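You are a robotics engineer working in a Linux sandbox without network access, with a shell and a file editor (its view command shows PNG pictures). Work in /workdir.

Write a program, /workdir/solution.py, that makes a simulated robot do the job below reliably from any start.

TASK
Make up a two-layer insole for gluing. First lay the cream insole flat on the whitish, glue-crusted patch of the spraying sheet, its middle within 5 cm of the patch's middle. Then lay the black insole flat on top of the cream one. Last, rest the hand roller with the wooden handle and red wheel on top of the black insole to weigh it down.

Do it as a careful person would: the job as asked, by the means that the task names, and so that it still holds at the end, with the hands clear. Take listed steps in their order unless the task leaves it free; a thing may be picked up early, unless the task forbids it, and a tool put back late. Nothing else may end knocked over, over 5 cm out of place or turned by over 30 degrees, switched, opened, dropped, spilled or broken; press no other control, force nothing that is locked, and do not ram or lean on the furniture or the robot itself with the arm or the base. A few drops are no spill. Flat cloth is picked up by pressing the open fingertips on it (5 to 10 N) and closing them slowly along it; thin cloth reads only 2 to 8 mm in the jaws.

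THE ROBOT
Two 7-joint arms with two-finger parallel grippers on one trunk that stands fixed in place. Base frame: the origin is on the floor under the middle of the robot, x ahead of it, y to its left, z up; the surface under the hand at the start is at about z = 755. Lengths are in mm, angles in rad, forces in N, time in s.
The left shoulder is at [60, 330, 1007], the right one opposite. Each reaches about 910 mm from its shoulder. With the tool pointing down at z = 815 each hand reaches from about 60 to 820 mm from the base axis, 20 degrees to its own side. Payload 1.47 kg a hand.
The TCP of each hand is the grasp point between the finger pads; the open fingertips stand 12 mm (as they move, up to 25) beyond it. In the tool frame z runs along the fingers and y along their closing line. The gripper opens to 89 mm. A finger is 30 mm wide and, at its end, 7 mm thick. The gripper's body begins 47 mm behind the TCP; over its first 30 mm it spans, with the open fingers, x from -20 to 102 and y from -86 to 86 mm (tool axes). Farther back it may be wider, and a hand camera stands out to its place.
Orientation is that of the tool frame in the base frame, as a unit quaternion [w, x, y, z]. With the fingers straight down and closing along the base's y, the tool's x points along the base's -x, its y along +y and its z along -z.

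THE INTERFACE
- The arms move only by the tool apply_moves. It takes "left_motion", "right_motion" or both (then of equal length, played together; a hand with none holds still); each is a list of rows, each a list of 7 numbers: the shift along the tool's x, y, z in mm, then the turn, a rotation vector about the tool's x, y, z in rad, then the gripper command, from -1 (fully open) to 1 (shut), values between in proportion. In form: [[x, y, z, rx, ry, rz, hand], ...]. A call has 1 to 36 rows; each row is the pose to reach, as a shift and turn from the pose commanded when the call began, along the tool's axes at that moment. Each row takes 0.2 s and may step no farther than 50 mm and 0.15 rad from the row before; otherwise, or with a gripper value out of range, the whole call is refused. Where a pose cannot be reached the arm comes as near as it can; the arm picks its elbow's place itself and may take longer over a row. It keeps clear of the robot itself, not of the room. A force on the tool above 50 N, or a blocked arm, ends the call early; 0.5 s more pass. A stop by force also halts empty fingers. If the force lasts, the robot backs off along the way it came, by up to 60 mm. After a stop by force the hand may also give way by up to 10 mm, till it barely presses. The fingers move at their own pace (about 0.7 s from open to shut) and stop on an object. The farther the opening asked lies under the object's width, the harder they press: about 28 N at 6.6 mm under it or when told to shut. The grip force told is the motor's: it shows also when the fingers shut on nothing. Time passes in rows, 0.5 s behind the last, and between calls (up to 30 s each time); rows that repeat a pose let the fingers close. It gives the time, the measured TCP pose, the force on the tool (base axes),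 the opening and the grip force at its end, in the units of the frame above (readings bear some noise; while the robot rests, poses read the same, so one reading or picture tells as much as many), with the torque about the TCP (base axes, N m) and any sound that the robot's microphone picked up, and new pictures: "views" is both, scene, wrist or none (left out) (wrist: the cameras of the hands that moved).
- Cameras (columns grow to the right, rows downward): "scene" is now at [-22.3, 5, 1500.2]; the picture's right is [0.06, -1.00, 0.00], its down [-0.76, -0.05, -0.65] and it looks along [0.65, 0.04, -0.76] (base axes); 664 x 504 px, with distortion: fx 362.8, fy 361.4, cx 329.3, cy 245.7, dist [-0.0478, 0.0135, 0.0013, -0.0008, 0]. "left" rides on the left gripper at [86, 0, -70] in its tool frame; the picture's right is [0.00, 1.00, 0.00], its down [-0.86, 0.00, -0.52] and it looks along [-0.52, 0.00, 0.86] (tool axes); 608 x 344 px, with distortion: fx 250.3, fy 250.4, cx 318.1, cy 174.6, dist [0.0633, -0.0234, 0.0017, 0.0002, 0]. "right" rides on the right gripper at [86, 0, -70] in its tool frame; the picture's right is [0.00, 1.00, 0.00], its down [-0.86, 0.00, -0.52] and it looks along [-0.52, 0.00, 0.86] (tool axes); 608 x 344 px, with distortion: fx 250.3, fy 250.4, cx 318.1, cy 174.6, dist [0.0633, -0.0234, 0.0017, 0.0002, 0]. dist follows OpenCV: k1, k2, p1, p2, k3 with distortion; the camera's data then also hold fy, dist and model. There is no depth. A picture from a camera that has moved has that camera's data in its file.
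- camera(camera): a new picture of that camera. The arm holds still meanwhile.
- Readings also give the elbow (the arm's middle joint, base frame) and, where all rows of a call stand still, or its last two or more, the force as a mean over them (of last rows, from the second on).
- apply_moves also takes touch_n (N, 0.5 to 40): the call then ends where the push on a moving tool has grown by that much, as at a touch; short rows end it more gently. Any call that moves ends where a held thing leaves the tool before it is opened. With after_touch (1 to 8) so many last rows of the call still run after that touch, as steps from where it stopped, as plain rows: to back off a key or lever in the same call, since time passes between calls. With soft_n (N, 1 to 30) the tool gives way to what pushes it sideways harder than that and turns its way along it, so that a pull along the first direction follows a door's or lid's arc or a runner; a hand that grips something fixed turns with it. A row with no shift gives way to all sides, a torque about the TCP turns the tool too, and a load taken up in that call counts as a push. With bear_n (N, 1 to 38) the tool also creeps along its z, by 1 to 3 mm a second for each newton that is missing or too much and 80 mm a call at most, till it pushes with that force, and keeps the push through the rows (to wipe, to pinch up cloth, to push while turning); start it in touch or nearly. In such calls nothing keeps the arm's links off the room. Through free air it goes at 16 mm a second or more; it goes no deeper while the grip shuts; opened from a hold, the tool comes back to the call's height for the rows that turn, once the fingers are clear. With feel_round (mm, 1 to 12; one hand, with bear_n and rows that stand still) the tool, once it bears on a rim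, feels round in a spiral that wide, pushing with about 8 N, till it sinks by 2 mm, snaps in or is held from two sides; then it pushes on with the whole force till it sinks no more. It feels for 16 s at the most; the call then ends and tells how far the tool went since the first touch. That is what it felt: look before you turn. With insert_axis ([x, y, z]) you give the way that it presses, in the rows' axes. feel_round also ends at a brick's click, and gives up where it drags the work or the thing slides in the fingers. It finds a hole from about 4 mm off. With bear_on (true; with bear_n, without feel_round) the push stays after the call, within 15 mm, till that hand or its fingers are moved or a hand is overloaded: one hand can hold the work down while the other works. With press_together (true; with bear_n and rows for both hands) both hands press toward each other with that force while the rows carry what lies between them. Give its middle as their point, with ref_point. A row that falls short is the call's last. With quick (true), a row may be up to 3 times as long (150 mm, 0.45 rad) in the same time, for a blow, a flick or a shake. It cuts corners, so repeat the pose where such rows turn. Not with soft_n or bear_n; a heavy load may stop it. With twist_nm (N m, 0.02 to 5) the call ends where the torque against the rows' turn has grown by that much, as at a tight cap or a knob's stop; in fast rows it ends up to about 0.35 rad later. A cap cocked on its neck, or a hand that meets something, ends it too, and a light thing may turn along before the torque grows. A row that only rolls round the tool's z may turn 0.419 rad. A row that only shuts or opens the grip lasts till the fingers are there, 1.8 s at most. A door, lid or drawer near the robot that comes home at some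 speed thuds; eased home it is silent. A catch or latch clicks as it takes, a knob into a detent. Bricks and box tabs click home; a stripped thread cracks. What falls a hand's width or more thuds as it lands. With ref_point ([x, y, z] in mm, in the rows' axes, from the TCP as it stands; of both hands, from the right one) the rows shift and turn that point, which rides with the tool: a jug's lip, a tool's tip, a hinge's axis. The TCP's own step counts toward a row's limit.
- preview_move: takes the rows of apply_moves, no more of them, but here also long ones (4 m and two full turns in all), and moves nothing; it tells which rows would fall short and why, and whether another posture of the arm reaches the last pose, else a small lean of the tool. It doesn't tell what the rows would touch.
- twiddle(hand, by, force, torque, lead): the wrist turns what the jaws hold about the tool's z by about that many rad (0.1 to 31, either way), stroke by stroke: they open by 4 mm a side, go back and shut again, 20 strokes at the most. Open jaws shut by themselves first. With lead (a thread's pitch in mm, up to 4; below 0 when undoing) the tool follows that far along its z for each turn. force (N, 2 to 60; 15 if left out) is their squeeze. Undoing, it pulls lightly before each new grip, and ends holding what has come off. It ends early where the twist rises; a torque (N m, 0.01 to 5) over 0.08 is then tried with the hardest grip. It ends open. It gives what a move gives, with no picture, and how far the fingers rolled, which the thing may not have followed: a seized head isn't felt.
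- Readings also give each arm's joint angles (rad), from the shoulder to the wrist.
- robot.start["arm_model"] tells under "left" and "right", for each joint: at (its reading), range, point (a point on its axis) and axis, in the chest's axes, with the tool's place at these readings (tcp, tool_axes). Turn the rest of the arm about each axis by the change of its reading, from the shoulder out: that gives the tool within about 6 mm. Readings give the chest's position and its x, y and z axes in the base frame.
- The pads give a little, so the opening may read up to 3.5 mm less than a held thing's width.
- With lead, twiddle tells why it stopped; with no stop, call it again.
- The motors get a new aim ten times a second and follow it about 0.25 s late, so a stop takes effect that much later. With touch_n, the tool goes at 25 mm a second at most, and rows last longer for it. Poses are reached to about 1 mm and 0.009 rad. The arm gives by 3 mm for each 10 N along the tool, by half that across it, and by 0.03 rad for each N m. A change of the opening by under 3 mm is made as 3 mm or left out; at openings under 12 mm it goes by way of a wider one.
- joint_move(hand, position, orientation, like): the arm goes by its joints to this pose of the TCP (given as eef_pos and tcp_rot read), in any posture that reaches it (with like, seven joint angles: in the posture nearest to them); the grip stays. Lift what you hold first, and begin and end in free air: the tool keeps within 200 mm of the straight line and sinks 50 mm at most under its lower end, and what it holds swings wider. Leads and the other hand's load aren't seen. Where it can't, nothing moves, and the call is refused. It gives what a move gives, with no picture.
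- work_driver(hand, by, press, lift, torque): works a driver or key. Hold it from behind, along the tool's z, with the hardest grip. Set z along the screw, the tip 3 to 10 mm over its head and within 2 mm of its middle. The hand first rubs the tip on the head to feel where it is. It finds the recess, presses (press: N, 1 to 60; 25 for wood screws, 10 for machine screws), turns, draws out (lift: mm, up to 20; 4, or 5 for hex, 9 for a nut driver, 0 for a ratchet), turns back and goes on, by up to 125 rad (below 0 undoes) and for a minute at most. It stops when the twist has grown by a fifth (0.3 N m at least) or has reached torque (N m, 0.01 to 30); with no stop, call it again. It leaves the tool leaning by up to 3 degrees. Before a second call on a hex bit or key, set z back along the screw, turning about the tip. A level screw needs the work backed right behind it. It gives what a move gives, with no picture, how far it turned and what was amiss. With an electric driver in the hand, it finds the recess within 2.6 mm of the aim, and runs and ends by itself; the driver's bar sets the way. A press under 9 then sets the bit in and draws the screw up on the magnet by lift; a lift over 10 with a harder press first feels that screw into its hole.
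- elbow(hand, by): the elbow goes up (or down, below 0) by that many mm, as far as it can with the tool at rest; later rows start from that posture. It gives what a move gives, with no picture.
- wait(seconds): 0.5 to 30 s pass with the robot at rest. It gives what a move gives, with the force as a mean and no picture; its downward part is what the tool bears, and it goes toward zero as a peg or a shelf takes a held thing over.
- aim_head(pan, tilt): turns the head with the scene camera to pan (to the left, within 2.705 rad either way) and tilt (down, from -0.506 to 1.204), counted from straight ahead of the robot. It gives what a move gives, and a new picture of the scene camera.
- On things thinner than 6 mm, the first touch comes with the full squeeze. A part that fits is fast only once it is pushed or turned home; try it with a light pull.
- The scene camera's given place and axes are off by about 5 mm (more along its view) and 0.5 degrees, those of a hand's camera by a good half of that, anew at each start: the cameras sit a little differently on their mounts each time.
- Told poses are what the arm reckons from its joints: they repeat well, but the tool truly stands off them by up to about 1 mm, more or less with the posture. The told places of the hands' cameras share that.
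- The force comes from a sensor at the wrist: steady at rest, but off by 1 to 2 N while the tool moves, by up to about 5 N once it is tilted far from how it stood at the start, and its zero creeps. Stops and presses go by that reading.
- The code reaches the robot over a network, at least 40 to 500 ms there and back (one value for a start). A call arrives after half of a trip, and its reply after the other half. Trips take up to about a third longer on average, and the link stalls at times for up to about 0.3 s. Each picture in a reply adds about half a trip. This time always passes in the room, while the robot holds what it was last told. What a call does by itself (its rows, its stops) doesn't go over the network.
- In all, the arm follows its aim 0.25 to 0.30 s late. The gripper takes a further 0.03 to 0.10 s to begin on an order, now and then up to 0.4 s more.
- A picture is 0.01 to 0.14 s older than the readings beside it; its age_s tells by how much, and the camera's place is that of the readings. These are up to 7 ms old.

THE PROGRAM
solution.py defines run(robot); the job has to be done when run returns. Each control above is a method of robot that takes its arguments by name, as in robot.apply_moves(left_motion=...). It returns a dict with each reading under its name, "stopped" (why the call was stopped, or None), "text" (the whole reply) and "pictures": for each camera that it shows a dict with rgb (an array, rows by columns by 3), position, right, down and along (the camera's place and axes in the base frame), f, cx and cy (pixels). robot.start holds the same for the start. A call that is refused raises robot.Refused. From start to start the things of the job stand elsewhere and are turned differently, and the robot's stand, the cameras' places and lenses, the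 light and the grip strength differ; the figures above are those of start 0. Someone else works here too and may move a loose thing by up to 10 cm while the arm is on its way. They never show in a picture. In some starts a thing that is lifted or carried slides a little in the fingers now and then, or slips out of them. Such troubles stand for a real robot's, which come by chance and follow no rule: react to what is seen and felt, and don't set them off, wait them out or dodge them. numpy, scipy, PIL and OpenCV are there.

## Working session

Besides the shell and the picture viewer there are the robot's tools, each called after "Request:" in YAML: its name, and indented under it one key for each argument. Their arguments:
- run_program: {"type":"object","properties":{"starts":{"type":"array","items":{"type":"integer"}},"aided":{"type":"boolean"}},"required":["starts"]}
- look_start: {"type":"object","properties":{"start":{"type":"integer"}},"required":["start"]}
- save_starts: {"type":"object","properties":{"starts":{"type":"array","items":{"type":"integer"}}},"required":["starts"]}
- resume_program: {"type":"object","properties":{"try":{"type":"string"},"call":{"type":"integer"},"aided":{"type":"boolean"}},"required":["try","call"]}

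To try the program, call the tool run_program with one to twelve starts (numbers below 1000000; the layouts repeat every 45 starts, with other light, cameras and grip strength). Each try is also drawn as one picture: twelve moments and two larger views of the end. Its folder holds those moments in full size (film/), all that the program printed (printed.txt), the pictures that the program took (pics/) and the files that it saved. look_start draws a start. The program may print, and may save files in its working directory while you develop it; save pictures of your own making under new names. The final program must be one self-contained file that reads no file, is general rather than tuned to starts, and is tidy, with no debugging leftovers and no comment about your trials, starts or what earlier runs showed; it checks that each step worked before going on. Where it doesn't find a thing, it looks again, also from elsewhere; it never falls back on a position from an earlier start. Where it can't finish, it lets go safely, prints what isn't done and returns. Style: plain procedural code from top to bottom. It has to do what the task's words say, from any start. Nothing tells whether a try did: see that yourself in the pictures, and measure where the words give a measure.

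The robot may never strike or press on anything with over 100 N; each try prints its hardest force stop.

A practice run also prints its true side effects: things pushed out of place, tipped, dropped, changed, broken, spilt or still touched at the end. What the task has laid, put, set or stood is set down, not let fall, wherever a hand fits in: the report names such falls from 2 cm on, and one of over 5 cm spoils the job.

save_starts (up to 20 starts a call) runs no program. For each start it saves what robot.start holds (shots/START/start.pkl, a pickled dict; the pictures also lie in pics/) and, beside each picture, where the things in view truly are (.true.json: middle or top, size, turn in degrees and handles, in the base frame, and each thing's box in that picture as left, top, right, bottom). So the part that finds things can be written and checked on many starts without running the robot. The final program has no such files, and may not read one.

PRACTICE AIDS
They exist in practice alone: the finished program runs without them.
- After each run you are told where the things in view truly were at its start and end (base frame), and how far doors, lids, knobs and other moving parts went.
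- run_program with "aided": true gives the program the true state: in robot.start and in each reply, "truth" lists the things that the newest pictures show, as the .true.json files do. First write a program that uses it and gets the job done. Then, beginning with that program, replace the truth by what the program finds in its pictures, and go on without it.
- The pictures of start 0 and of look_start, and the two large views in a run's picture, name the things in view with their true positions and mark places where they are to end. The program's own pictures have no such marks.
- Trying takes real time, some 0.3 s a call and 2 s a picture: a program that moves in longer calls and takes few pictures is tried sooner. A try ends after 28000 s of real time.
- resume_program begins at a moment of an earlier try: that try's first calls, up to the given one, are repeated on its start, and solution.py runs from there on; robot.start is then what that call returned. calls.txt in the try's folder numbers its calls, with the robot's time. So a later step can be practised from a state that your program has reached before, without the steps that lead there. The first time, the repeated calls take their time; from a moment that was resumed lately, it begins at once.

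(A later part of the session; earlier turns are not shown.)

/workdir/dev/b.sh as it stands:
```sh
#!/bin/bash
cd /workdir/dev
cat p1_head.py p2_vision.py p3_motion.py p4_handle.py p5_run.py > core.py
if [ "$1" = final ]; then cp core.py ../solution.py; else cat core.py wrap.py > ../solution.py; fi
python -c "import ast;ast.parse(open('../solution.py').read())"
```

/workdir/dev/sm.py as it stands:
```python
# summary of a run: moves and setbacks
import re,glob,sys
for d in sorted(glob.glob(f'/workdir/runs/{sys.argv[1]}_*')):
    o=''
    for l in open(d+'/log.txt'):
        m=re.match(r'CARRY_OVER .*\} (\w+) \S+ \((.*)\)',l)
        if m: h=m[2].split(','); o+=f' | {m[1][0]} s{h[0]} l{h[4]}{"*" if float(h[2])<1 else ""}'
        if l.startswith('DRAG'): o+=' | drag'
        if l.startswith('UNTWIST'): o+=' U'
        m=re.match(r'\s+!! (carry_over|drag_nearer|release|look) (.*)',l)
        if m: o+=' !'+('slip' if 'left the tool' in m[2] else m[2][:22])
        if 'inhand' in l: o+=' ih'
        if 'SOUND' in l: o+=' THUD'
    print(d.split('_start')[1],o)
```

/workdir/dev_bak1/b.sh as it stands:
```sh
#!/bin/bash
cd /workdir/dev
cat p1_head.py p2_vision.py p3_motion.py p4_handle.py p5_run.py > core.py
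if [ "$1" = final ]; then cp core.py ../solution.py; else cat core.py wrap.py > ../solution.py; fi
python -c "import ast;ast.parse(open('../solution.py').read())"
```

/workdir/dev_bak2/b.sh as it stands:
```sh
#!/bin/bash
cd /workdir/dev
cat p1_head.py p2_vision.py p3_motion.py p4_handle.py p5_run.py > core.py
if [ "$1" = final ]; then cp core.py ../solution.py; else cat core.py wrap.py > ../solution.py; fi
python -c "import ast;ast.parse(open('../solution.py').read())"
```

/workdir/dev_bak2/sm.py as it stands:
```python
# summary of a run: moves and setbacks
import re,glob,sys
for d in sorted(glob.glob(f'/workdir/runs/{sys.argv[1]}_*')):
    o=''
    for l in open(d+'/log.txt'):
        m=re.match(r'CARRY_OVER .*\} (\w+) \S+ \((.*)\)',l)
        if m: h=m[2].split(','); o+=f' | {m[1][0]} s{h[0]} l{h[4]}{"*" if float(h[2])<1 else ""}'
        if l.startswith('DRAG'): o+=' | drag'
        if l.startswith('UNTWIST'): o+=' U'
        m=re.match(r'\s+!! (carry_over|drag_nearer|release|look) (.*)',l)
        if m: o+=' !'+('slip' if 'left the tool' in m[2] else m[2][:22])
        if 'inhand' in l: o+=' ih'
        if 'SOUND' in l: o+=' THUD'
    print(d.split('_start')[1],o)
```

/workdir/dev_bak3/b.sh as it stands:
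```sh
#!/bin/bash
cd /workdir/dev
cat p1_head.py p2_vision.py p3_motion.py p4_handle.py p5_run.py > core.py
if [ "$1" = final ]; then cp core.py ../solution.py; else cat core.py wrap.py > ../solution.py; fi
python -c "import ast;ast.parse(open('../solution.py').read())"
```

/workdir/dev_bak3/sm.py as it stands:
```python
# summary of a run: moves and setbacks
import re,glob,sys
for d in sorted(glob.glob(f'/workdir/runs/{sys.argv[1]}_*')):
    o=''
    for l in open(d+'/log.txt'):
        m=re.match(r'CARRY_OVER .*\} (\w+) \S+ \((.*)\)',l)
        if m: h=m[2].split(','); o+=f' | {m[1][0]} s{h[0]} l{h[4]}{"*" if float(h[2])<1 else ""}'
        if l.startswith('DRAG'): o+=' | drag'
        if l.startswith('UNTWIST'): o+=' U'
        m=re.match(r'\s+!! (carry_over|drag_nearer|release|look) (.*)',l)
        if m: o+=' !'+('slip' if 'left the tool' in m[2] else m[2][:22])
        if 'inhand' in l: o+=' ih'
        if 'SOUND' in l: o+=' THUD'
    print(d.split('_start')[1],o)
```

```bash
cd /workdir/dev; python sm.py 026; grep -E 'detect|OPEN_STEP|patch_m|lay_out|carry_height' ../runs/026_*/log.txt | cut -c1-170 | head -40; grep -H -E 'confirm cream -> \(.*err \((-?1[0-9]|[^,]*,-?1[0-9])' ../runs/02[45]*/log.txt
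```

```text
102  U | r s66.5 l0.20 | b s-43.0 l0.50 ih | c s-40.0 l0.85 ih | b s-43.0 l0.85 ih | r s66.5 l0.20
   detect roller -> (780.1,87.2,2.77) err (0.1,-0.8,0.7) 
   detect black -> (772.2,95.5,2.80) err (2.2,-2.5,-0.4) 
   detect cream -> None  
   detect_covered  -> (700.3,121.6,2.78)  
   patch_middle  -> (835.9,75.8)  
   patch_middle  -> (837.2,78.0)  
   lay_out  -> {goal:(816.5,101.5,2.85) cream:(685.9,258.6) black:(652.6,543.9) roller:(462.1,208.6)}  
OPEN_STEP {roller:(780.1,87.2,2.77) black:(772.2,95.5,2.80) cream:(700.3,121.6,2.78)} {goal:(816.5,101.5,2.85) cream:(685.9,258.6) black:(652.6,543.9) roller:(462.1,208.6
   carry_height  -> 777.00  
OPEN_STEP {roller:(469.2,207.4,2.87) black:(772.2,95.5,2.80) cream:(700.3,121.6,2.78)} {goal:(816.5,101.5,2.85) cream:(685.9,258.6) black:(652.6,543.9) roller:(462.1,208.
   carry_height  -> 771.00  
OPEN_STEP {roller:(469.2,207.4,2.87) black:(652.7,543.7,3.47) cream:(700.3,121.6,2.78)} {goal:(816.5,101.5,2.85) cream:(685.9,258.6) black:(652.6,543.9) roller:(462.1,208
   carry_height  -> 771.00  
OPEN_STEP {roller:(469.2,207.4,2.87) black:(652.7,543.7,3.47) cream:(816.0,100.0,2.83)} {goal:(816.5,101.5,2.85) cream:(685.9,258.6) black:(652.6,543.9) roller:(462.1,208
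   carry_height  -> 771.00  
   detect cream -> None  
   detect_covered  -> None  
OPEN_STEP {roller:(469.2,207.4,2.87) black:(815.4,98.6,2.82) cream:(816.0,100.0,2.83)} {goal:(816.5,101.5,2.85) cream:(685.9,258.6) black:(652.6,543.9) roller:(462.1,208.
   carry_height  -> 777.00  
   detect cream -> None  
   detect_covered  -> None  
OPEN_STEP {roller:(825.2,89.8,2.77) black:(815.2,98.4,2.82) cream:(816.0,100.0,2.83)} {goal:(816.5,101.5,2.85) cream:(685.9,258.6) black:(652.6,543.9) roller:(462.1,208.6
../runs/024_start138/log.txt:   confirm cream -> (692.4,237.0,3.16) err (-3.6,11.0,-0.2) q0.96 s0.64
../runs/024_start148/log.txt:   confirm cream -> (746.9,238.2,3.16) err (0.9,12.2,0.0) q0.96 s0.80
../runs/024_start152/log.txt:   confirm cream -> (738.5,238.2,3.16) err (-7.5,12.2,0.3) q0.96 s0.78
../runs/024_start161/log.txt:   confirm cream -> (743.2,286.7,3.16) err (-2.8,10.7,-0.2) q0.93 s0.69
```

```bash
cd /workdir/dev; ./b.sh final; cd ..; wc solution.py; awk 'length>100{print FILENAME": "FNR": "length}' solution.py; python -m pyflakes solution.py 2>&1 | head; cat solution.py | sed -n 1,420p
```

```text
  842  4707 36242 solution.py
python3.13: No module named pyflakes
"""Lay the cream insole on the glue patch, the black one on it and the roller on top.

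The left arm does all the work and looks with its own camera; the right one is parked.
Lengths are in mm, angles in rad. A place on the bench is (x, y, turn). A hand pose is
(x, y, z, heading, lean, roll): x, y, z is the lowest edge of the fingertips, which point
down, lean towards the heading and are rolled about it. A hold is (station, offset, turn,
width, lean): where on a thing the fingers take it, how wide it is there and how they lean.
"""
from itertools import product

import cv2
import numpy as np
from scipy import ndimage
from scipy.optimize import minimize
from scipy.spatial.transform import Rotation

BENCH = 755.0
SHOULDER = np.array([60.0, 330.0, 1007.0])
CAMERA = np.array([86.0, 0.0, -70.0])
PARKED = np.array([330.0, -450.0, BENCH + 300])
OPEN = 89.0
HOVER = 120.0
ROLL = 0.07

# Outline of a 250 mm insole from heel to toe: station, right edge, left edge.
SOLE = np.array([
    (-125, 7, 7), (-124, 1, 14), (-121, -4.5, 22), (-116, -10.5, 28.5), (-110, -15.5, 34),
    (-100, -20, 39), (-90, -22.5, 40.5), (-80, -23.5, 40.5), (-60, -25, 38), (-40, -28, 34.5),
    (-20, -32.5, 32.5), (0, -38, 34), (20, -42.5, 38), (40, -45, 42.5), (60, -45, 45.5),
    (80, -41, 43.5), (90, -37, 40.5), (100, -32, 37), (110, -25, 31), (116, -19, 25.5),
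    (121, -12.5, 18.5), (124, -5.5, 10.5), (125, 2.5, 2.5)])
# Outline of the roller from the end of its handle to its wheel: station, half width.
ROLLER_SIDE = np.array([
    (-78, 0), (-76, 6), (-68, 11.5), (-20, 13.5), (27, 8.5), (27, 2.5), (48, 2.5), (48, 28),
    (52, 30), (78, 30), (78, 23), (97, 23), (97, 0)])
WHEEL = np.array([77.5, 0.0])

SOLE_RIM = np.vstack([SOLE[:, [0, 1]], SOLE[::-1][:, [0, 2]]])
ROLLER_RIM = np.vstack([ROLLER_SIDE * (1, -1), ROLLER_SIDE[::-1]])
RIM = {'cream': SOLE_RIM, 'black': SOLE_RIM * 1.08, 'roller': ROLLER_RIM}
LEVEL = {'cream': BENCH + 4, 'black': BENCH + 7, 'roller': BENCH + 13}
TOP_DOWN = ('roller', 'black', 'cream')
TITLE = {'cream': 'the cream insole', 'black': 'the black insole', 'roller': 'the roller'}

# Insoles are pinched across their waist, the roller across its frame.
# The first grip puts a thing in its place; the second, from the other end, serves to turn it.
GRIPS = {'cream': ((-40, 3, np.pi - 0.16, 62), (-40, 3, -0.16, 62)),
         'black': ((-43, 3.3, np.pi - 0.16, 67), (-43, 3.3, -0.16, 67)),
         'roller': ((55.5, 0, np.pi, 61), (55.5, 0, 0, 61))}
# Share of its width that an insole keeps while it is pinched.
PINCHED = 0.8
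LEANS = (-0.2, 0, 0.2, 0.35, 0.5, 0.62, 0.74, 0.85)
# Where to look for things: distance and direction from the shoulder.
SEARCH = ((830, -0.3), (700, 0.3), (400, -0.5), (650, -0.1), (830, 0.1), (400, -1.0),
          (830, 0.5), (330, 0), (620, 0.6), (620, -0.6))
EASY_JOINTS = [0, 0, 0, 2, 0, 0.7, 0]
ROUNDS = 30


# ---------------------------------------------------------------- plane geometry

def unit(angle):
    return np.array([np.cos(angle), np.sin(angle)])


def wrap(angle):
    return (angle + np.pi) % (2 * np.pi) - np.pi


def bearing(point):
    """Direction from the shoulder to a point."""
    return np.arctan2(point[1] - SHOULDER[1], point[0] - SHOULDER[0])


def distance(point):
    """Level distance from the shoulder to a point."""
    return np.linalg.norm(point[:2] - SHOULDER[:2])


def from_shoulder(radius, direction):
    return SHOULDER[:2] + radius * unit(direction)


def to_bench(place, points):
    c, s = unit(place[2])
    return np.asarray(points, float) @ np.array([[c, s], [-s, c]]) + place[:2]


def to_thing(place, points):
    c, s = unit(place[2])
    return (np.asarray(points, float) - place[:2]) @ np.array([[c, -s], [s, c]])


def place_on(place, relative):
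    """The place on the bench of something that is placed relative to a thing."""
    return np.r_[to_bench(place, relative[:2]), place[2] + relative[2]]


def rim_samples(name, count=120):
    """Evenly spaced points of a thing's outline, and the outline's direction at them."""
    rim = RIM[name] @ (1, 1j)
    run = np.r_[0, np.cumsum(abs(np.diff(rim)))]
    at = (np.arange(count) + 0.5) * run[-1] / count
    points = np.interp(at, run, rim)
    along = np.interp(at + 1.5, run, rim) - np.interp(at - 1.5, run, rim)
    return np.c_[points.real, points.imag], along / abs(along)


def depth_inside(name, place, points):
    """How far bench points lie inside a thing's outline (below 0: outside)."""
    rim = to_bench(place, RIM[name]).astype(np.float32)
    return np.array([cv2.pointPolygonTest(rim, (float(x), float(y)), True)
                     for x, y in np.reshape(points, (-1, 2))])


def clearance(name, place, other, other_place):
    """Least distance between two outlines (below 0: they overlap)."""
    return -depth_inside(name, place, to_bench(other_place, rim_samples(other, 60)[0])).max()


def mismatch(name, place, other_place):
    """Largest distance between like points of a thing at two places."""
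    shifts = to_bench(place, RIM[name]) - to_bench(other_place, RIM[name])
    return np.linalg.norm(shifts, axis=1).max()


# ---------------------------------------------------------------- pictures

def tool_frame(reply, hand='left'):
    w, x, y, z = reply[hand + '_tcp_rot']
    return np.array(reply[hand + '_eef_pos'], float), Rotation.from_quat([x, y, z, w]).as_matrix()


def fingertip(gap):
    """How far the fingertips stand beyond the TCP at this opening."""
    return np.interp(gap, (0, 30, 50, 60, 70, 80, 89), (24.5, 25, 23, 21.3, 18.7, 15.7, 12.5))


def project(picture, points):
    """Pixels of points in the base frame; far outside the picture where they can't be seen."""
    ray = points - np.asarray(picture['position'])
    depth = np.maximum(ray @ picture['along'], 1e-3)
    x, y = ray @ picture['right'] / depth, ray @ picture['down'] / depth
    r2 = x * x + y * y
    k1, k2, p1, p2, k3 = picture['dist']
    gain = np.where(r2 < 2.8, 1 + k1 * r2 + k2 * r2 ** 2 + k3 * r2 ** 3, 1)
    u = x * gain + np.where(r2 < 2.8, 2 * p1 * x * y + p2 * (r2 + 2 * x * x), 0)
    v = y * gain + np.where(r2 < 2.8, 2 * p2 * x * y + p1 * (r2 + 2 * y * y), 0)
    pixels = np.stack([u * picture['f'] + picture['cx'], v * picture['fy'] + picture['cy']], -1)
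    return np.clip(pixels, -5000, 5000).astype(np.float32)


def prepare(reply):
    """The hand's picture with its colours (brightness, redness, blueness) and a finger mask."""
    picture = dict(reply['pictures']['left'])
    r, g, b = cv2.split(np.log(cv2.GaussianBlur(np.float32(picture['rgb']), (0, 0), 0.8) + 6))
    picture['colour'] = np.dstack([(r + g + b) / 3, r - g, b - g])
    free = np.zeros(r.shape, np.uint8)
    free[3:-3, 3:-3] = 1
    tcp, axes = tool_frame(reply)
    half, tip = reply['left_finger_gap'] / 2, fingertip(reply['left_finger_gap'])
    for side in (1, -1):
        finger = [(x, side * y, z) for x in (-18, 18) for y, z in (
            (half - 3, tip + 2), (half + 10, tip + 2), (half - 3, tip - 55), (half + 15, tip - 55))]
        linkage = [(x, side * y, z) for x in (-18, 18) for y, z in (
            (half, tip - 45), (half + 20, tip - 45), (half, -55), (65, -55))]
        for part in (finger, linkage):
            pixels = project(picture, tcp + np.array(part) @ axes.T)
            cv2.fillConvexPoly(free, cv2.convexHull(np.int32(pixels)), 0)
    picture['free'] = free
    return picture


def plan_view(picture, middle, reach, level, cell):
    """The picture redrawn as a square map of a level plane; rows run along x, columns along y."""
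    ticks = np.arange(-reach, reach + cell / 2, cell)
    x, y = np.meshgrid(middle[0] + ticks, middle[1] + ticks, indexing='ij')
    pixels = project(picture, np.dstack([x, y, np.full_like(x, level)]))
    pixel_size = (picture['position'][2] - level) / picture['f']
    colour = cv2.GaussianBlur(picture['colour'], (0, 0), max(0.3, 0.6 * cell / pixel_size))
    colour = cv2.remap(colour, pixels, None, cv2.INTER_LINEAR, borderMode=cv2.BORDER_REPLICATE)
    seen = cv2.remap(picture['free'], pixels, None, cv2.INTER_NEAREST)
    slopes = np.gradient(colour * np.float32((1, 2.5, 2.5)), cell, axis=(0, 1))
    edges = ((slopes[0] + 1j * slopes[1]) ** 2).sum(2) * seen
    faint = 0.025 / np.hypot(cell, pixel_size)
    return {'corner': np.array([x[0, 0], y[0, 0]]), 'cell': cell, 'colour': colour,
            'seen': seen.astype(np.float32), 'edges': edges / (abs(edges) + faint ** 2),
            'sharp': edges / np.sqrt(abs(edges) + faint ** 2) / faint}


def sample(view, layer, points):
    return ndimage.map_coordinates(layer, ((points - view['corner']) / view['cell']).T, order=1)


def colour_at(view, points):
    """Median colour at those of the points that are in sight, or None."""
    points = points[sample(view, view['seen'], points) > 0.99]
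    if len(points) < 3:
        return None
    return np.array([np.median(sample(view, view['colour'][..., k], points)) for k in range(3)])


def rough_places(view, name, toll=0):
    """The five places in a map where edges agree best with a thing's outline.

    A toll on each point in sight lets a well-fitting piece of the outline outdo clutter.
    """
    points, along = rim_samples(name)
    half = int(np.linalg.norm(points, axis=1).max() / view['cell']) + 2
    layers = [np.float32(view['edges'].real), np.float32(view['edges'].imag), view['seen']]
    best = np.full(view['seen'].shape, -np.inf)
    best_turn = np.zeros_like(best)
    for turn in np.radians(np.arange(0, 360, 4)):
        cells = np.rint(to_bench(np.array([0, 0, turn]), points) / view['cell']).astype(int) + half
        stencil = np.zeros((2 * half + 1,) * 2, np.complex64)
        np.add.at(stencil, tuple(cells.T), -(along * np.exp(1j * turn)) ** 2)
        parts = (stencil.real, stencil.imag, -toll * abs(stencil))
        score = sum(cv2.filter2D(layer, -1, np.float32(part), borderType=cv2.BORDER_CONSTANT)
                    for layer, part in zip(layers, parts))
        best_turn[score > best] = turn
        best = np.maximum(best, score)
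    peaks = np.argwhere(best == ndimage.maximum_filter(best, 9))
    peaks = peaks[np.argsort(-best[tuple(peaks.T)])[:5]]
    return [np.r_[view['corner'] + peak * view['cell'], best_turn[tuple(peak)]] for peak in peaks]


def fit_outline(picture, name, guess, level, squash=1):
    """Refine a place; gives it with how well edges follow the outline and how much is in sight.

    The level is fitted along with it, as the camera's height is known to a few mm only.
    """
    points, along = rim_samples(name)
    foot, height = picture['position'][:2], picture['position'][2] - level
    stiffness = 0.03 if name == 'roller' else 0.002

    def outline(fit):
        return foot + (to_bench(fit, points * (1, squash)) - foot) * (1 + fit[3] / height)

    def agreement(view, layer, fit):
        values = sample(view, view[layer], outline(fit))
        return -(values * np.conj(along * np.exp(1j * fit[2])) ** 2).real

    def cost(steps, view, layer):
        return -agreement(view, layer, steps * scale).mean() / (1 + stiffness * steps[3] ** 2)

    fit, scale = np.r_[guess, 0], np.array([1, 1, 0.01, 1])
    for cell, layer in ((4, 'edges'), (1.2, 'sharp')):
        view = plan_view(picture, fit, 175, level, cell)
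        simplex = fit / scale + np.vstack([np.zeros(4), np.eye(4) * cell])
        fit = scale * minimize(cost, fit / scale, (view, layer), method='Nelder-Mead',
                               options={'initial_simplex': simplex, 'xatol': 0.1, 'fatol': 1e-3}).x
    in_sight = sample(view, view['seen'], outline(fit)) > 0.99
    quality = agreement(view, 'edges', fit)[in_sight].sum() / max(in_sight.sum(), 1)
    return fit[:3], quality, in_sight.mean(), view


def has_its_colour(view, name, place):
    """Whether the inside of a fitted outline is coloured like that thing; None if out of sight."""
    points = rim_samples(name)[0]
    around = colour_at(view, to_bench(place, points * (1.15, 1.5)))
    if name == 'roller':
        wheel = WHEEL + np.mgrid[-10:11:5, -12:13:6].reshape(2, -1).T
        inside = colour_at(view, to_bench(place, wheel))
    else:
        inside = colour_at(view, to_bench(place, points * (0.9, 0.75)))
    if inside is None or around is None:
        return None
    if name == 'roller':
        return inside[1] > max(around[1] + 0.2, 0.5)
    if name == 'black':
        return inside[0] < around[0] - 0.1 and inside[1] - inside[2] < 0.55
    stands_out = inside[0] > around[0] - 0.15 or inside[2] < around[2] - 0.05
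    return stands_out and inside[1] < 0.45 and inside[2] < 0


def confirm(picture, name, guess):
    """The thing's exact place if the picture shows it about where guessed, else None."""
    place, quality, seen, view = fit_outline(picture, name, guess, LEVEL[name])
    fits = quality > (0.42 if name == 'roller' else 0.7) and seen > 0.2
    coloured = has_its_colour(view, name, place)
    return place if fits and (coloured or coloured is None and name == 'roller') else None


def ground_view(picture, level):
    camera, along = picture['position'], picture['along']
    height = camera[2] - level
    return plan_view(picture, camera[:2] - along[:2] * height / along[2], 1.5 * height, level, 3)


def detect(picture, name):
    """The thing's place anywhere in the picture, or None."""
    least_quality, least_seen = (0.58, 0.6) if name == 'roller' else (0.83, 0.45)
    found = {}
    for guess in rough_places(ground_view(picture, LEVEL[name]), name):
        place, quality, seen, view = fit_outline(picture, name, guess, LEVEL[name])
        if quality > least_quality and seen > least_seen and has_its_colour(view, name, place):
            found[quality * np.sqrt(seen)] = place
    return found[max(found)] if found else None


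def detect_covered(picture, black):
    """The cream insole's place if a part of it shows from under the black one, else None."""
    for guess in rough_places(plan_view(picture, black, 300, LEVEL['cream'], 3), 'cream', 0.3):
        place, quality, seen, view = fit_outline(picture, 'cream', guess, LEVEL['cream'])
        fits = quality > 0.85 and seen > 0.2 and clearance('cream', place, 'black', black) < 0
        if fits and has_its_colour(view, 'cream', place):
            return place
    return None


def share_in_sight(picture, name, place):
    points = to_bench(place, rim_samples(name)[0])
    pixels = project(picture, np.c_[points, np.full(len(points), LEVEL[name])])
    return cv2.remap(picture['free'], pixels[None], None, cv2.INTER_NEAREST).mean()


def blank_out(picture, name, place):
    """Mark a thing's footprint as out of sight, for what may lie under it."""
    points = to_bench(place, RIM[name] * (1.04, 1.12))
    pixels = project(picture, np.c_[points, np.full(len(points), LEVEL[name])])
    cv2.fillPoly(picture['free'], [np.int32(pixels)], 0)


def largest_blob(mask):
    labels = ndimage.label(ndimage.binary_opening(mask, np.ones((7, 7))))[0]
    return labels == 1 + np.bincount(labels.ravel(), minlength=2)[1:].argmax()


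def patch_middle(picture, cream_colour):
    """Middle of the glue crust, which is whiter than the cream insole but not bluish; or None."""
    view = ground_view(picture, BENCH)
    light, red, blue = cv2.split(cv2.GaussianBlur(view['colour'], (0, 0), 1.5) - cream_colour)
    crust = (view['seen'] > 0) & (light > -0.7) & (red < 0.02) & (blue > 0.025) & (blue < 0.18)
    crust = largest_blob(crust)
    if crust.any():
        crust = largest_blob(crust & (light > np.median(light[crust]) - 0.45))
    if not crust.any():
        return None
    low, high = np.percentile(view['corner'] + np.argwhere(crust) * view['cell'], (1, 99), axis=0)
    return (low + high) / 2 if 200 < min(high - low) and max(high - low) < 500 else None


def observe(picture, seen):
    """Update the places of the things that are lost or should show in this picture."""
    due = [name for name in TOP_DOWN
           if seen[name] is None or share_in_sight(picture, name, seen[name]) > 0.6]
    for name in due:
        place = None if seen[name] is None else confirm(picture, name, seen[name])
        if place is None:
            place = detect(picture, name)
        if place is None and name == 'cream' and seen['black'] is not None:
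            place = detect_covered(picture, seen['black'])
        if place is not None:
            seen[name] = place
            blank_out(picture, name, place)
        elif seen[name] is not None and share_in_sight(picture, name, seen[name]) > 0.5:
            seen[name] = None


# ---------------------------------------------------------------- moving the hand

class Setback(Exception):
    """A step did not come out as planned."""


def hand_axes(pose):
    """The tool's axes, with the camera on the side that the fingers lean to."""
    heading, lean, roll = pose[3:]
    return Rotation.from_euler('ZXY', (heading, roll, -lean)).as_matrix() * (1, -1, -1)


def tip_offset(pose, gap):
    """From the TCP to the lowest edge of the fingertips, in the base frame."""
    return hand_axes(pose) @ (-15 * np.clip(pose[4] / 0.2, -1, 1), 0, fingertip(gap))


def hand_pose(arm):
    tcp, axes = tool_frame(arm['reply'])
    heading = np.arctan2(axes[0, 1], -axes[1, 1])
    lean = np.arctan2(axes[:2, 2] @ unit(heading), axes[:2, 0] @ unit(heading))
    pose = np.r_[tcp, heading, lean, -np.arcsin(axes[2, 1])]
    pose[:3] += tip_offset(pose, max(arm['gap'], arm['width']))
    return pose


def raised(pose, by):
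    return pose + (0, 0, by, 0, 0, 0)


def at_height(pose, height):
    return raised(pose, height - pose[2])


def rolled(pose, roll):
    return np.r_[pose[:5], roll]


def stretch(pose):
    """How far from the shoulder the wrist has to be for this pose."""
    axis = hand_axes(pose)[:, 2]
    span = pose[:3] - tip_offset(pose, 80) - 247 * axis - SHOULDER
    along = span @ axis
    return np.hypot(along, np.sqrt(span @ span - along ** 2) - 76)


def skew(pose):
    return abs(wrap(pose[3] - bearing(pose)))


def wrist_bend(pose):
    """About how far the wrist is from being straight, where a small roll swings the arm."""
    lean = np.interp(distance(pose), (420, 600, 840), (0.35, 0.5, 0.85))
    forearm = np.r_[np.sin(lean) * unit(bearing(pose)), -np.cos(lean)]
    return np.linalg.norm(hand_axes(pose)[:, 2] - forearm)


def reachable(pose):
    """Near the shoulder, fingers that lean well outward would make the wrist flip over."""
    flips = distance(pose) < 520 and pose[4] > 0.25 and skew(pose) < 1.5
    return 175 < stretch(pose) < 640 and skew(pose) < 2.7 and not flips
```

```bash
cd /workdir; sed -n 420,845p solution.py
```

```text
    return 175 < stretch(pose) < 640 and skew(pose) < 2.7 and not flips


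def poses_between(start, goal, shares):
    """Poses on the way; the hand never turns through the heading that faces the shoulder."""
    start, goal = np.array(start), np.array(goal)
    for pose in (start, goal):
        pose[3] = bearing(pose) + wrap(pose[3] - bearing(pose))
    return start + np.outer(shares, goal - start)


def play(arm, poses, gaps, **options):
    """Run through poses and openings, a row each; gives the reason of a stop, if any."""
    for first in range(0, len(poses), 36):
        tcp, axes = tool_frame(arm['reply'])
        rows = []
        for pose, gap in list(zip(poses, gaps))[first:first + 36]:
            shift = (pose[:3] - tip_offset(pose, max(gap, arm['width'])) - tcp) @ axes
            turn = Rotation.from_matrix(axes.T @ hand_axes(pose)).as_rotvec()
            rows.append(np.r_[shift, turn, 1 - 2 * gap / OPEN].tolist())
        arm['reply'], arm['gap'] = arm['robot'].apply_moves(left_motion=rows, **options), gap
        if arm['reply']['stopped']:
            break
    return arm['reply']['stopped']


def move(arm, goal, gap=None, step=40):
    """Ease the fingertips to a pose and an opening, and check that they got there."""
    start, end = poses_between(hand_pose(arm), goal, (0, 1))
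    size = (np.linalg.norm((end - start)[:3]) / step + np.linalg.norm((end - start)[3:]) / 0.13)
    count = min(int(size * np.pi / 2) + 2, 36)
    shares = (1 - np.cos(np.pi * np.arange(1, count + 1) / count)) / 2
    if size * np.pi / 2 > count:
        move(arm, (start + end) / 2, gap, step)
        return move(arm, goal, gap, step)
    gaps = np.full(count, arm['gap'] if gap is None else gap)
    stopped = play(arm, poses_between(start, end, shares), gaps)
    if stopped or np.linalg.norm(hand_pose(arm)[:3] - goal[:3]) > 10:
        raise Setback(stopped or 'the hand fell short of its pose')


def touch_down(arm, pose, lowest, force=2):
    """Sink slowly over a pose until something is felt; gives the height of that."""
    heights = np.arange(hand_pose(arm)[2] - 2, lowest - 2, -2)
    poses = [at_height(pose, height) for height in heights]
    if not play(arm, poses, [arm['gap']] * len(poses), touch_n=force):
        raise Setback('nothing was felt under the hand')
    return hand_pose(arm)[2]


def work_fingers(arm, pose, gap):
    """Open or shut the fingers slowly while their tips keep their place."""
    gaps = np.linspace(arm['gap'], gap, max(int(abs(gap - arm['gap']) / 3.5), 1) + 1)[1:]
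    gaps = np.r_[gaps, gap, gap]
    stopped = play(arm, [pose] * len(gaps), gaps)
    if stopped:
        raise Setback(stopped)


def photograph(arm):
    return prepare({**arm['reply'], 'pictures': arm['robot'].camera(camera='left')['pictures']})


def view_pose(spot, height):
    """A pose from which the camera looks at a spot as steeply as the arm allows."""
    heading = bearing(spot)
    wanted = distance(spot) - 30
    for radius in sorted(range(300, 900, 10), key=lambda radius: abs(radius - wanted)):
        lean = np.clip(0.54 + np.arctan2(wanted - radius, height), 0, 0.8)
        pose = np.r_[from_shoulder(radius, heading), BENCH + height, heading, lean, 0]
        pose[:3] += tip_offset(pose, OPEN) - hand_axes(pose) @ CAMERA
        if 230 < stretch(pose) < 610:
            break
    return pose


def shift_hand(arm, hand, position):
    """Take an open hand straight to a position, without turning it."""
    tcp, axes = tool_frame(arm['reply'], hand)
    shift = (position - tcp) @ axes
    count = int(np.linalg.norm(shift) / 35) + 1
    rows = [[*(shift * (k + 1) / count).tolist(), 0, 0, 0, -1] for k in range(count)]
    arm['reply'] = arm['robot'].apply_moves(**{hand + '_motion': rows})


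def twisted(arm):
    joints = np.abs(arm['reply']['left_joint angles'])
    return max(joints[2], joints[4]) > 1.5 or skew(hand_pose(arm)) > 2.75


def untwist(arm, pose=None):
    """Take an easy posture at a high pose, by default over the clear part of the bench."""
    if pose is None:
        pose = view_pose(from_shoulder(600, 0), 400)
    position = pose[:3] - tip_offset(pose, OPEN)
    x, y, z, w = Rotation.from_matrix(hand_axes(pose)).as_quat().tolist()
    shift_hand(arm, 'left', position)
    arm['gap'] = OPEN
    arm['reply'] = arm['robot'].joint_move(hand='left', position=position.tolist(),
                                           orientation=[w, x, y, z], like=EASY_JOINTS)


def look(arm, spot, height):
    if twisted(arm):
        untwist(arm)
    move(arm, view_pose(np.array(spot, float), height), OPEN)
    return photograph(arm)


# ---------------------------------------------------------------- planning a move

def hold_pose(place, hold, height):
    x, y, heading = place_on(place, hold)
    return np.array([x, y, height, heading, hold[4], 0])


def route(name, place, goal, hold, height):
    """Start, way point and end of a carry. The roller comes in from the front, past the gun."""
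    start, end = hold_pose(place, hold, height), hold_pose(goal, hold, height)
    via = end.copy()
    if name == 'roller':
        via[:2] = from_shoulder(370, bearing(goal) + 0.06)
    else:
        via[:2] = 0.4 * start[:2] + 0.6 * end[:2]
    return start, via, end


def poses_along(start, via, end):
    shares = np.linspace(0, 1, 7)
    return [*poses_between(start, via, shares), *poses_between(via, end, shares[2::2])]


def choose_hold(name, place, goal, grips, failed):
    """The handiest hold that serves all the way from a place to a goal, or None."""
    costs = {}
    for (rank, (station, offset, turn, width)), lean in product(enumerate(grips), LEANS):
        if name == 'roller':  # taken by the middle of the pads, not by their lowest edge
            station -= 11 * np.sign(lean) * np.cos(turn)
        hold = (station, offset, turn, width, lean)
        poses = poses_along(*route(name, place, goal, hold, BENCH))
        approach = [raised(poses[0], HOVER), rolled(poses[0], ROLL), rolled(poses[0], -ROLL)]
        failures = sum(hold == other and mismatch(name, place, spot) < 15 for other, spot in failed)
        if failures < 2 and all(map(reachable, approach + poses)):
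            strain = max(abs(stretch(pose) - 410) for pose in poses)
            costs[hold] = (abs(lean - (0.2 if name == 'roller' else 0.4)) + rank / 5 + failures / 4
                           + max(strain - 200, 0) / 60 + max(map(skew, poses)) / 3
                           + 4 * max(0.15 - wrist_bend(poses[0]), 0))
    return min(costs, key=costs.get, default=None)


def carry_height(seen, name, goal, hold):
    """As low as will do, so that nothing can fall far; higher only to pass over the roller."""
    if name == 'roller':
        return BENCH + 22
    for pose in poses_along(*route(name, seen[name], goal, hold, BENCH)):
        turn = pose[3] - hold[2]
        place = np.r_[pose[:2] - to_bench(np.array([0, 0, turn]), hold[:2]), turn]
        if clearance(name, place, 'roller', seen['roller']) < 15:
            return BENCH + 42
    return BENCH + 16


# ---------------------------------------------------------------- handling things

def check_place(arm, seen, name, tolerance):
    """Look whether a thing still lies where it did, and note its place more exactly."""
    place = confirm(photograph(arm), name, seen[name])
    if place is None or mismatch(name, place, seen[name]) > tolerance:
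        raise Setback('it is not where it was seen')
    seen[name] = place


def check_grip(arm):
    reply = arm['reply']
    if reply['left_finger_gap'] < arm['gap'] + 1.2 or reply['left_grip_force'] < 4:
        raise Setback('the fingers hold nothing')


def feel_ground(arm, pose):
    """The height of the ground under the lower of the open fingers."""
    move(arm, at_height(pose, BENCH + 14))
    height = touch_down(arm, pose, BENCH - 14)
    height -= abs(hand_pose(arm)[5]) * (arm['gap'] + 10) / 2
    if height > BENCH + 9:
        raise Setback('something is in the way of the fingers')
    return height


def stand_fingers(arm, pose, floor):
    """Feel the ground under each finger; gives the pose at which both stand on it."""
    heights = [max(feel_ground(arm, rolled(pose, roll)), floor) for roll in (-ROLL, ROLL)]
    move(arm, raised(hand_pose(arm), 4))
    roll = np.clip((heights[0] - heights[1]) / (arm['gap'] + 10), -ROLL, ROLL)
    return at_height(rolled(pose, roll), np.mean(heights) - 0.3)


def pick_up(arm, seen, name, hold):
    width = hold[3]
    opening = width + (21 if name == 'roller' else 15)
    move(arm, hold_pose(seen[name], hold, BENCH + HOVER))
    if twisted(arm):
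        untwist(arm, hand_pose(arm))
    for height, tolerance in ((70, 25), (30, 10)):
        move(arm, hold_pose(seen[name], hold, BENCH + height), opening)
        check_place(arm, seen, name, tolerance)
    pose = hold_pose(seen[name], hold, BENCH)
    if name == 'roller':
        pose[2] = feel_ground(arm, pose) + 1
    else:
        on_cream = name == 'black' and depth_inside('cream', seen['cream'], pose[:2])[0] > 0
        pose = stand_fingers(arm, pose, BENCH + 3.5 if on_cream else 0)
    move(arm, pose)
    check_place(arm, seen, name, 12)
    arm['width'] = width - 2
    work_fingers(arm, pose, width - 14)
    check_grip(arm)


def release(arm, pose, gap):
    """Open the fingers where they are and take them up out of the way."""
    work_fingers(arm, raised(pose, 0.5), gap)
    arm['width'] = 0
    move(arm, at_height(rolled(pose, 0), max(pose[2], BENCH + 70)))


def set_down(arm, name, goal, hold):
    """Put the thing down; an insole that has slid along the fingers is set right first."""
    for tries_left in (2, 1, 0):
        pose = hold_pose(goal, hold, hand_pose(arm)[2])
        move(arm, pose, step=15)
        pose[2] = touch_down(arm, pose, BENCH - 14, 3)
        check_grip(arm)
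        if name == 'roller' or not tries_left:
            break
        place, quality, _, _ = fit_outline(photograph(arm), name, goal, pose[2] + 4, PINCHED)
        station = to_thing(place, pose[:2])[0]
        if quality < 0.75 or abs(station - hold[0]) < 5:
            break
        hold = (station, *hold[1:])
        move(arm, raised(pose, 9), step=15)
    release(arm, pose, hold[3] + 16)


def carry(arm, poses):
    """Take the held thing through poses, as long as it sits between the fingers as it did."""
    for pose in poses:
        before = arm['reply']['left_finger_gap']
        move(arm, pose, step=25)
        check_grip(arm)
        if arm['reply']['left_finger_gap'] < before - 3:
            raise Setback('it is slipping out of the fingers')


def carry_over(arm, seen, name, goal, hold):
    pick_up(arm, seen, name, hold)
    start, via, end = route(name, seen[name], goal, hold, carry_height(seen, name, goal, hold))
    carry(arm, [start, via])
    if name == 'roller' and depth_inside('black', seen['black'], goal[:2])[0] > 0:
        # A sagging handle would shove the insoles: level it on the bench, then carry it raised.
        touch_down(arm, via, BENCH - 14, 3)
        poses = poses_between(via, end, (0, 0.3, 0.65, 1))
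        poses[:, 4] += (0, 0.11, 0.17, 0.2)
        carry(arm, poses)
    else:
        carry(arm, [end])
    set_down(arm, name, goal, hold)
    seen[name] = goal


def drag_nearer(arm, seen, name):
    """Draw an insole that lies out of reach towards the shoulder under the fingertips."""
    heading = bearing(seen[name])
    inner = np.vstack([rim_samples(name, 40)[0] * share for share in (0.1, 0.3, 0.5, 0.7)])
    poses = [np.r_[point, BENCH, heading, 0.8, 0] for point in to_bench(seen[name], inner)]
    poses = [pose for pose in poses if reachable(pose)]
    if name == 'roller' or not poses:
        raise Setback('it lies out of reach')
    best = seen[name][:2] + 18 * unit(heading)
    pose = min(poses, key=lambda pose: np.linalg.norm(pose[:2] - best))
    move(arm, raised(pose, 70), 25)
    move(arm, raised(pose, 16))
    check_place(arm, seen, name, 15)
    pose[2] = touch_down(arm, pose, BENCH - 14) - 2
    stroke = [pose - np.r_[way * unit(heading), 0, 0, 0, 0] for way in range(0, 101, 5)]
    stopped = play(arm, stroke, [arm['gap']] * len(stroke))
    if stopped:
        raise Setback(stopped)
    move(arm, at_height(stroke[-1], BENCH + 70))


def let_go(arm):
    """After a setback: put down whatever is still held, and rise."""
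    try:
        if arm['width']:
            check_grip(arm)
            touch_down(arm, hand_pose(arm), BENCH - 14, 3)
    except Setback:
        pass
    try:
        release(arm, hand_pose(arm), OPEN)
    except Setback as setback:
        print('Could not rise:', setback)


# ---------------------------------------------------------------- the job

def search(arm, seen, begun):
    """Look round until the places of all three things are known."""
    for height in (400, 300):
        for spot in SEARCH:
            if all(place is not None for place in seen.values()):
                return
            observe(look(arm, from_shoulder(*spot), height), seen)
    if begun and seen['cream'] is None:  # then it can only be hidden under the black insole
        seen['cream'] = seen['black']
    lost = [name for name in TOP_DOWN if seen[name] is None]
    if lost:
        raise Setback('not found: ' + ', '.join(lost))


def find_patch(arm, cream):
    """The middle of the glue patch, measured in a picture that is aimed at it."""
    view = ground_view(look(arm, cream, 400), BENCH)
    colour = colour_at(view, to_bench(cream, RIM['cream'] * 0.7))
    for spot in SEARCH if colour is not None else ():
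        rough = patch_middle(look(arm, from_shoulder(*spot), 400), colour)
        if rough is not None:
            middle = patch_middle(look(arm, rough + 70 * unit(bearing(rough)), 440), colour)
            if middle is not None:
                return middle
    raise Setback('not found: the glue patch')


def lay_out(patch, seen):
    """The cream insole's goal, and free spots where things can be put down for a new hold."""
    for nearer in range(27, 43, 3):
        middle = to_bench(np.r_[patch, bearing(patch)], (-nearer, 16))
        goal = np.r_[middle, bearing(middle) + np.pi]
        if stretch(hold_pose(goal, (*GRIPS['black'][0], LEANS[-1]), BENCH)) < 630:
            break
    beside = max(bearing(seen['black']), bearing(patch) + 0.66)
    return {'goal': goal,
            'cream': from_shoulder(630, bearing(patch) + 0.2),
            'black': from_shoulder(630, beside),
            'roller': from_shoulder(420, bearing(middle))}


def open_step(seen, layout):
    """The first thing that isn't in place, and its goal; None when all is done."""
    cream, black, roller = seen['cream'], seen['black'], seen['roller']
    goal = layout['goal']
    if np.linalg.norm(cream[:2] - goal[:2]) > 20 or mismatch('cream', cream, goal) > 60:
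        return 'cream', goal
    if mismatch('black', black, cream) > 20:
        return 'black', cream
    feet = to_bench(roller, [WHEEL + (0, 18), WHEEL - (0, 18), (-65, 0)])
    if depth_inside('black', black, feet).min() < 3:
        # The wheel goes on the broad forefoot, nearer to the toe where the reach calls for it.
        return 'roller', place_on(black, (np.clip(distance(black) - 805, -10, 25), 5, -0.06))
    return None


def plan_move(seen, layout, name, goal, failed):
    """The next move for a step: clear its way, put its thing in place or first turn that."""
    in_the_way = [other for other in TOP_DOWN[:TOP_DOWN.index(name)] for place in (seen[name], goal)
                  if clearance(name, place, other, seen[other]) < (10 if other == 'roller' else 25)]
    if in_the_way:
        name, hold = in_the_way[0], None
    else:
        hold = choose_hold(name, seen[name], goal, GRIPS[name][:1], failed)
    for turn in sorted(np.arange(-12, 13) / 4, key=abs):
        if hold is not None:
            break
        goal = np.r_[layout[name], bearing(layout[name]) + np.pi + turn]
        hold = choose_hold(name, seen[name], goal, GRIPS[name], failed)
    return name, goal, hold


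def advance(arm, seen, name, goal, hold, failed):
    """Make a planned move; gives the spot where its outcome will show."""
    try:
        if hold is None:
            drag_nearer(arm, seen, name)
        else:
            carry_over(arm, seen, name, goal, hold)
            return goal
    except Setback as setback:
        print(f'Setback with {TITLE[name]}: {setback}')
        failed.append((hold, seen[name]))
        let_go(arm)
    seen[name] = None
    return hand_pose(arm)


def run(robot):
    arm = {'robot': robot, 'reply': robot.start, 'gap': OPEN, 'width': 0}
    seen = dict.fromkeys(TOP_DOWN)
    layout, spot, failed, troubles = None, None, [], 0
    step = ('cream', None)
    for _ in range(ROUNDS):
        try:
            if spot is None:
                shift_hand(arm, 'right', PARKED)
                untwist(arm)
            else:
                observe(look(arm, spot, 300), seen)
            search(arm, seen, layout is not None)
            layout = layout or lay_out(find_patch(arm, seen['cream']), seen)
            step = open_step(seen, layout)
            if step is None or sum(hold is None for hold, _ in failed) > 4:
                break
            spot = advance(arm, seen, *plan_move(seen, layout, *step, failed), failed)
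        except (Setback, robot.Refused) as trouble:
            print('Trouble:', trouble)
            let_go(arm)
            troubles += 1
            if troubles == 4:
                break
    if step is None:
        print('Done: the cream insole lies on the patch, the black one on it, the roller on top.')
    else:
        for name in TOP_DOWN[TOP_DOWN.index(step[0])::-1]:
            print(f'Not done: {TITLE[name]} is not in its place.')
```

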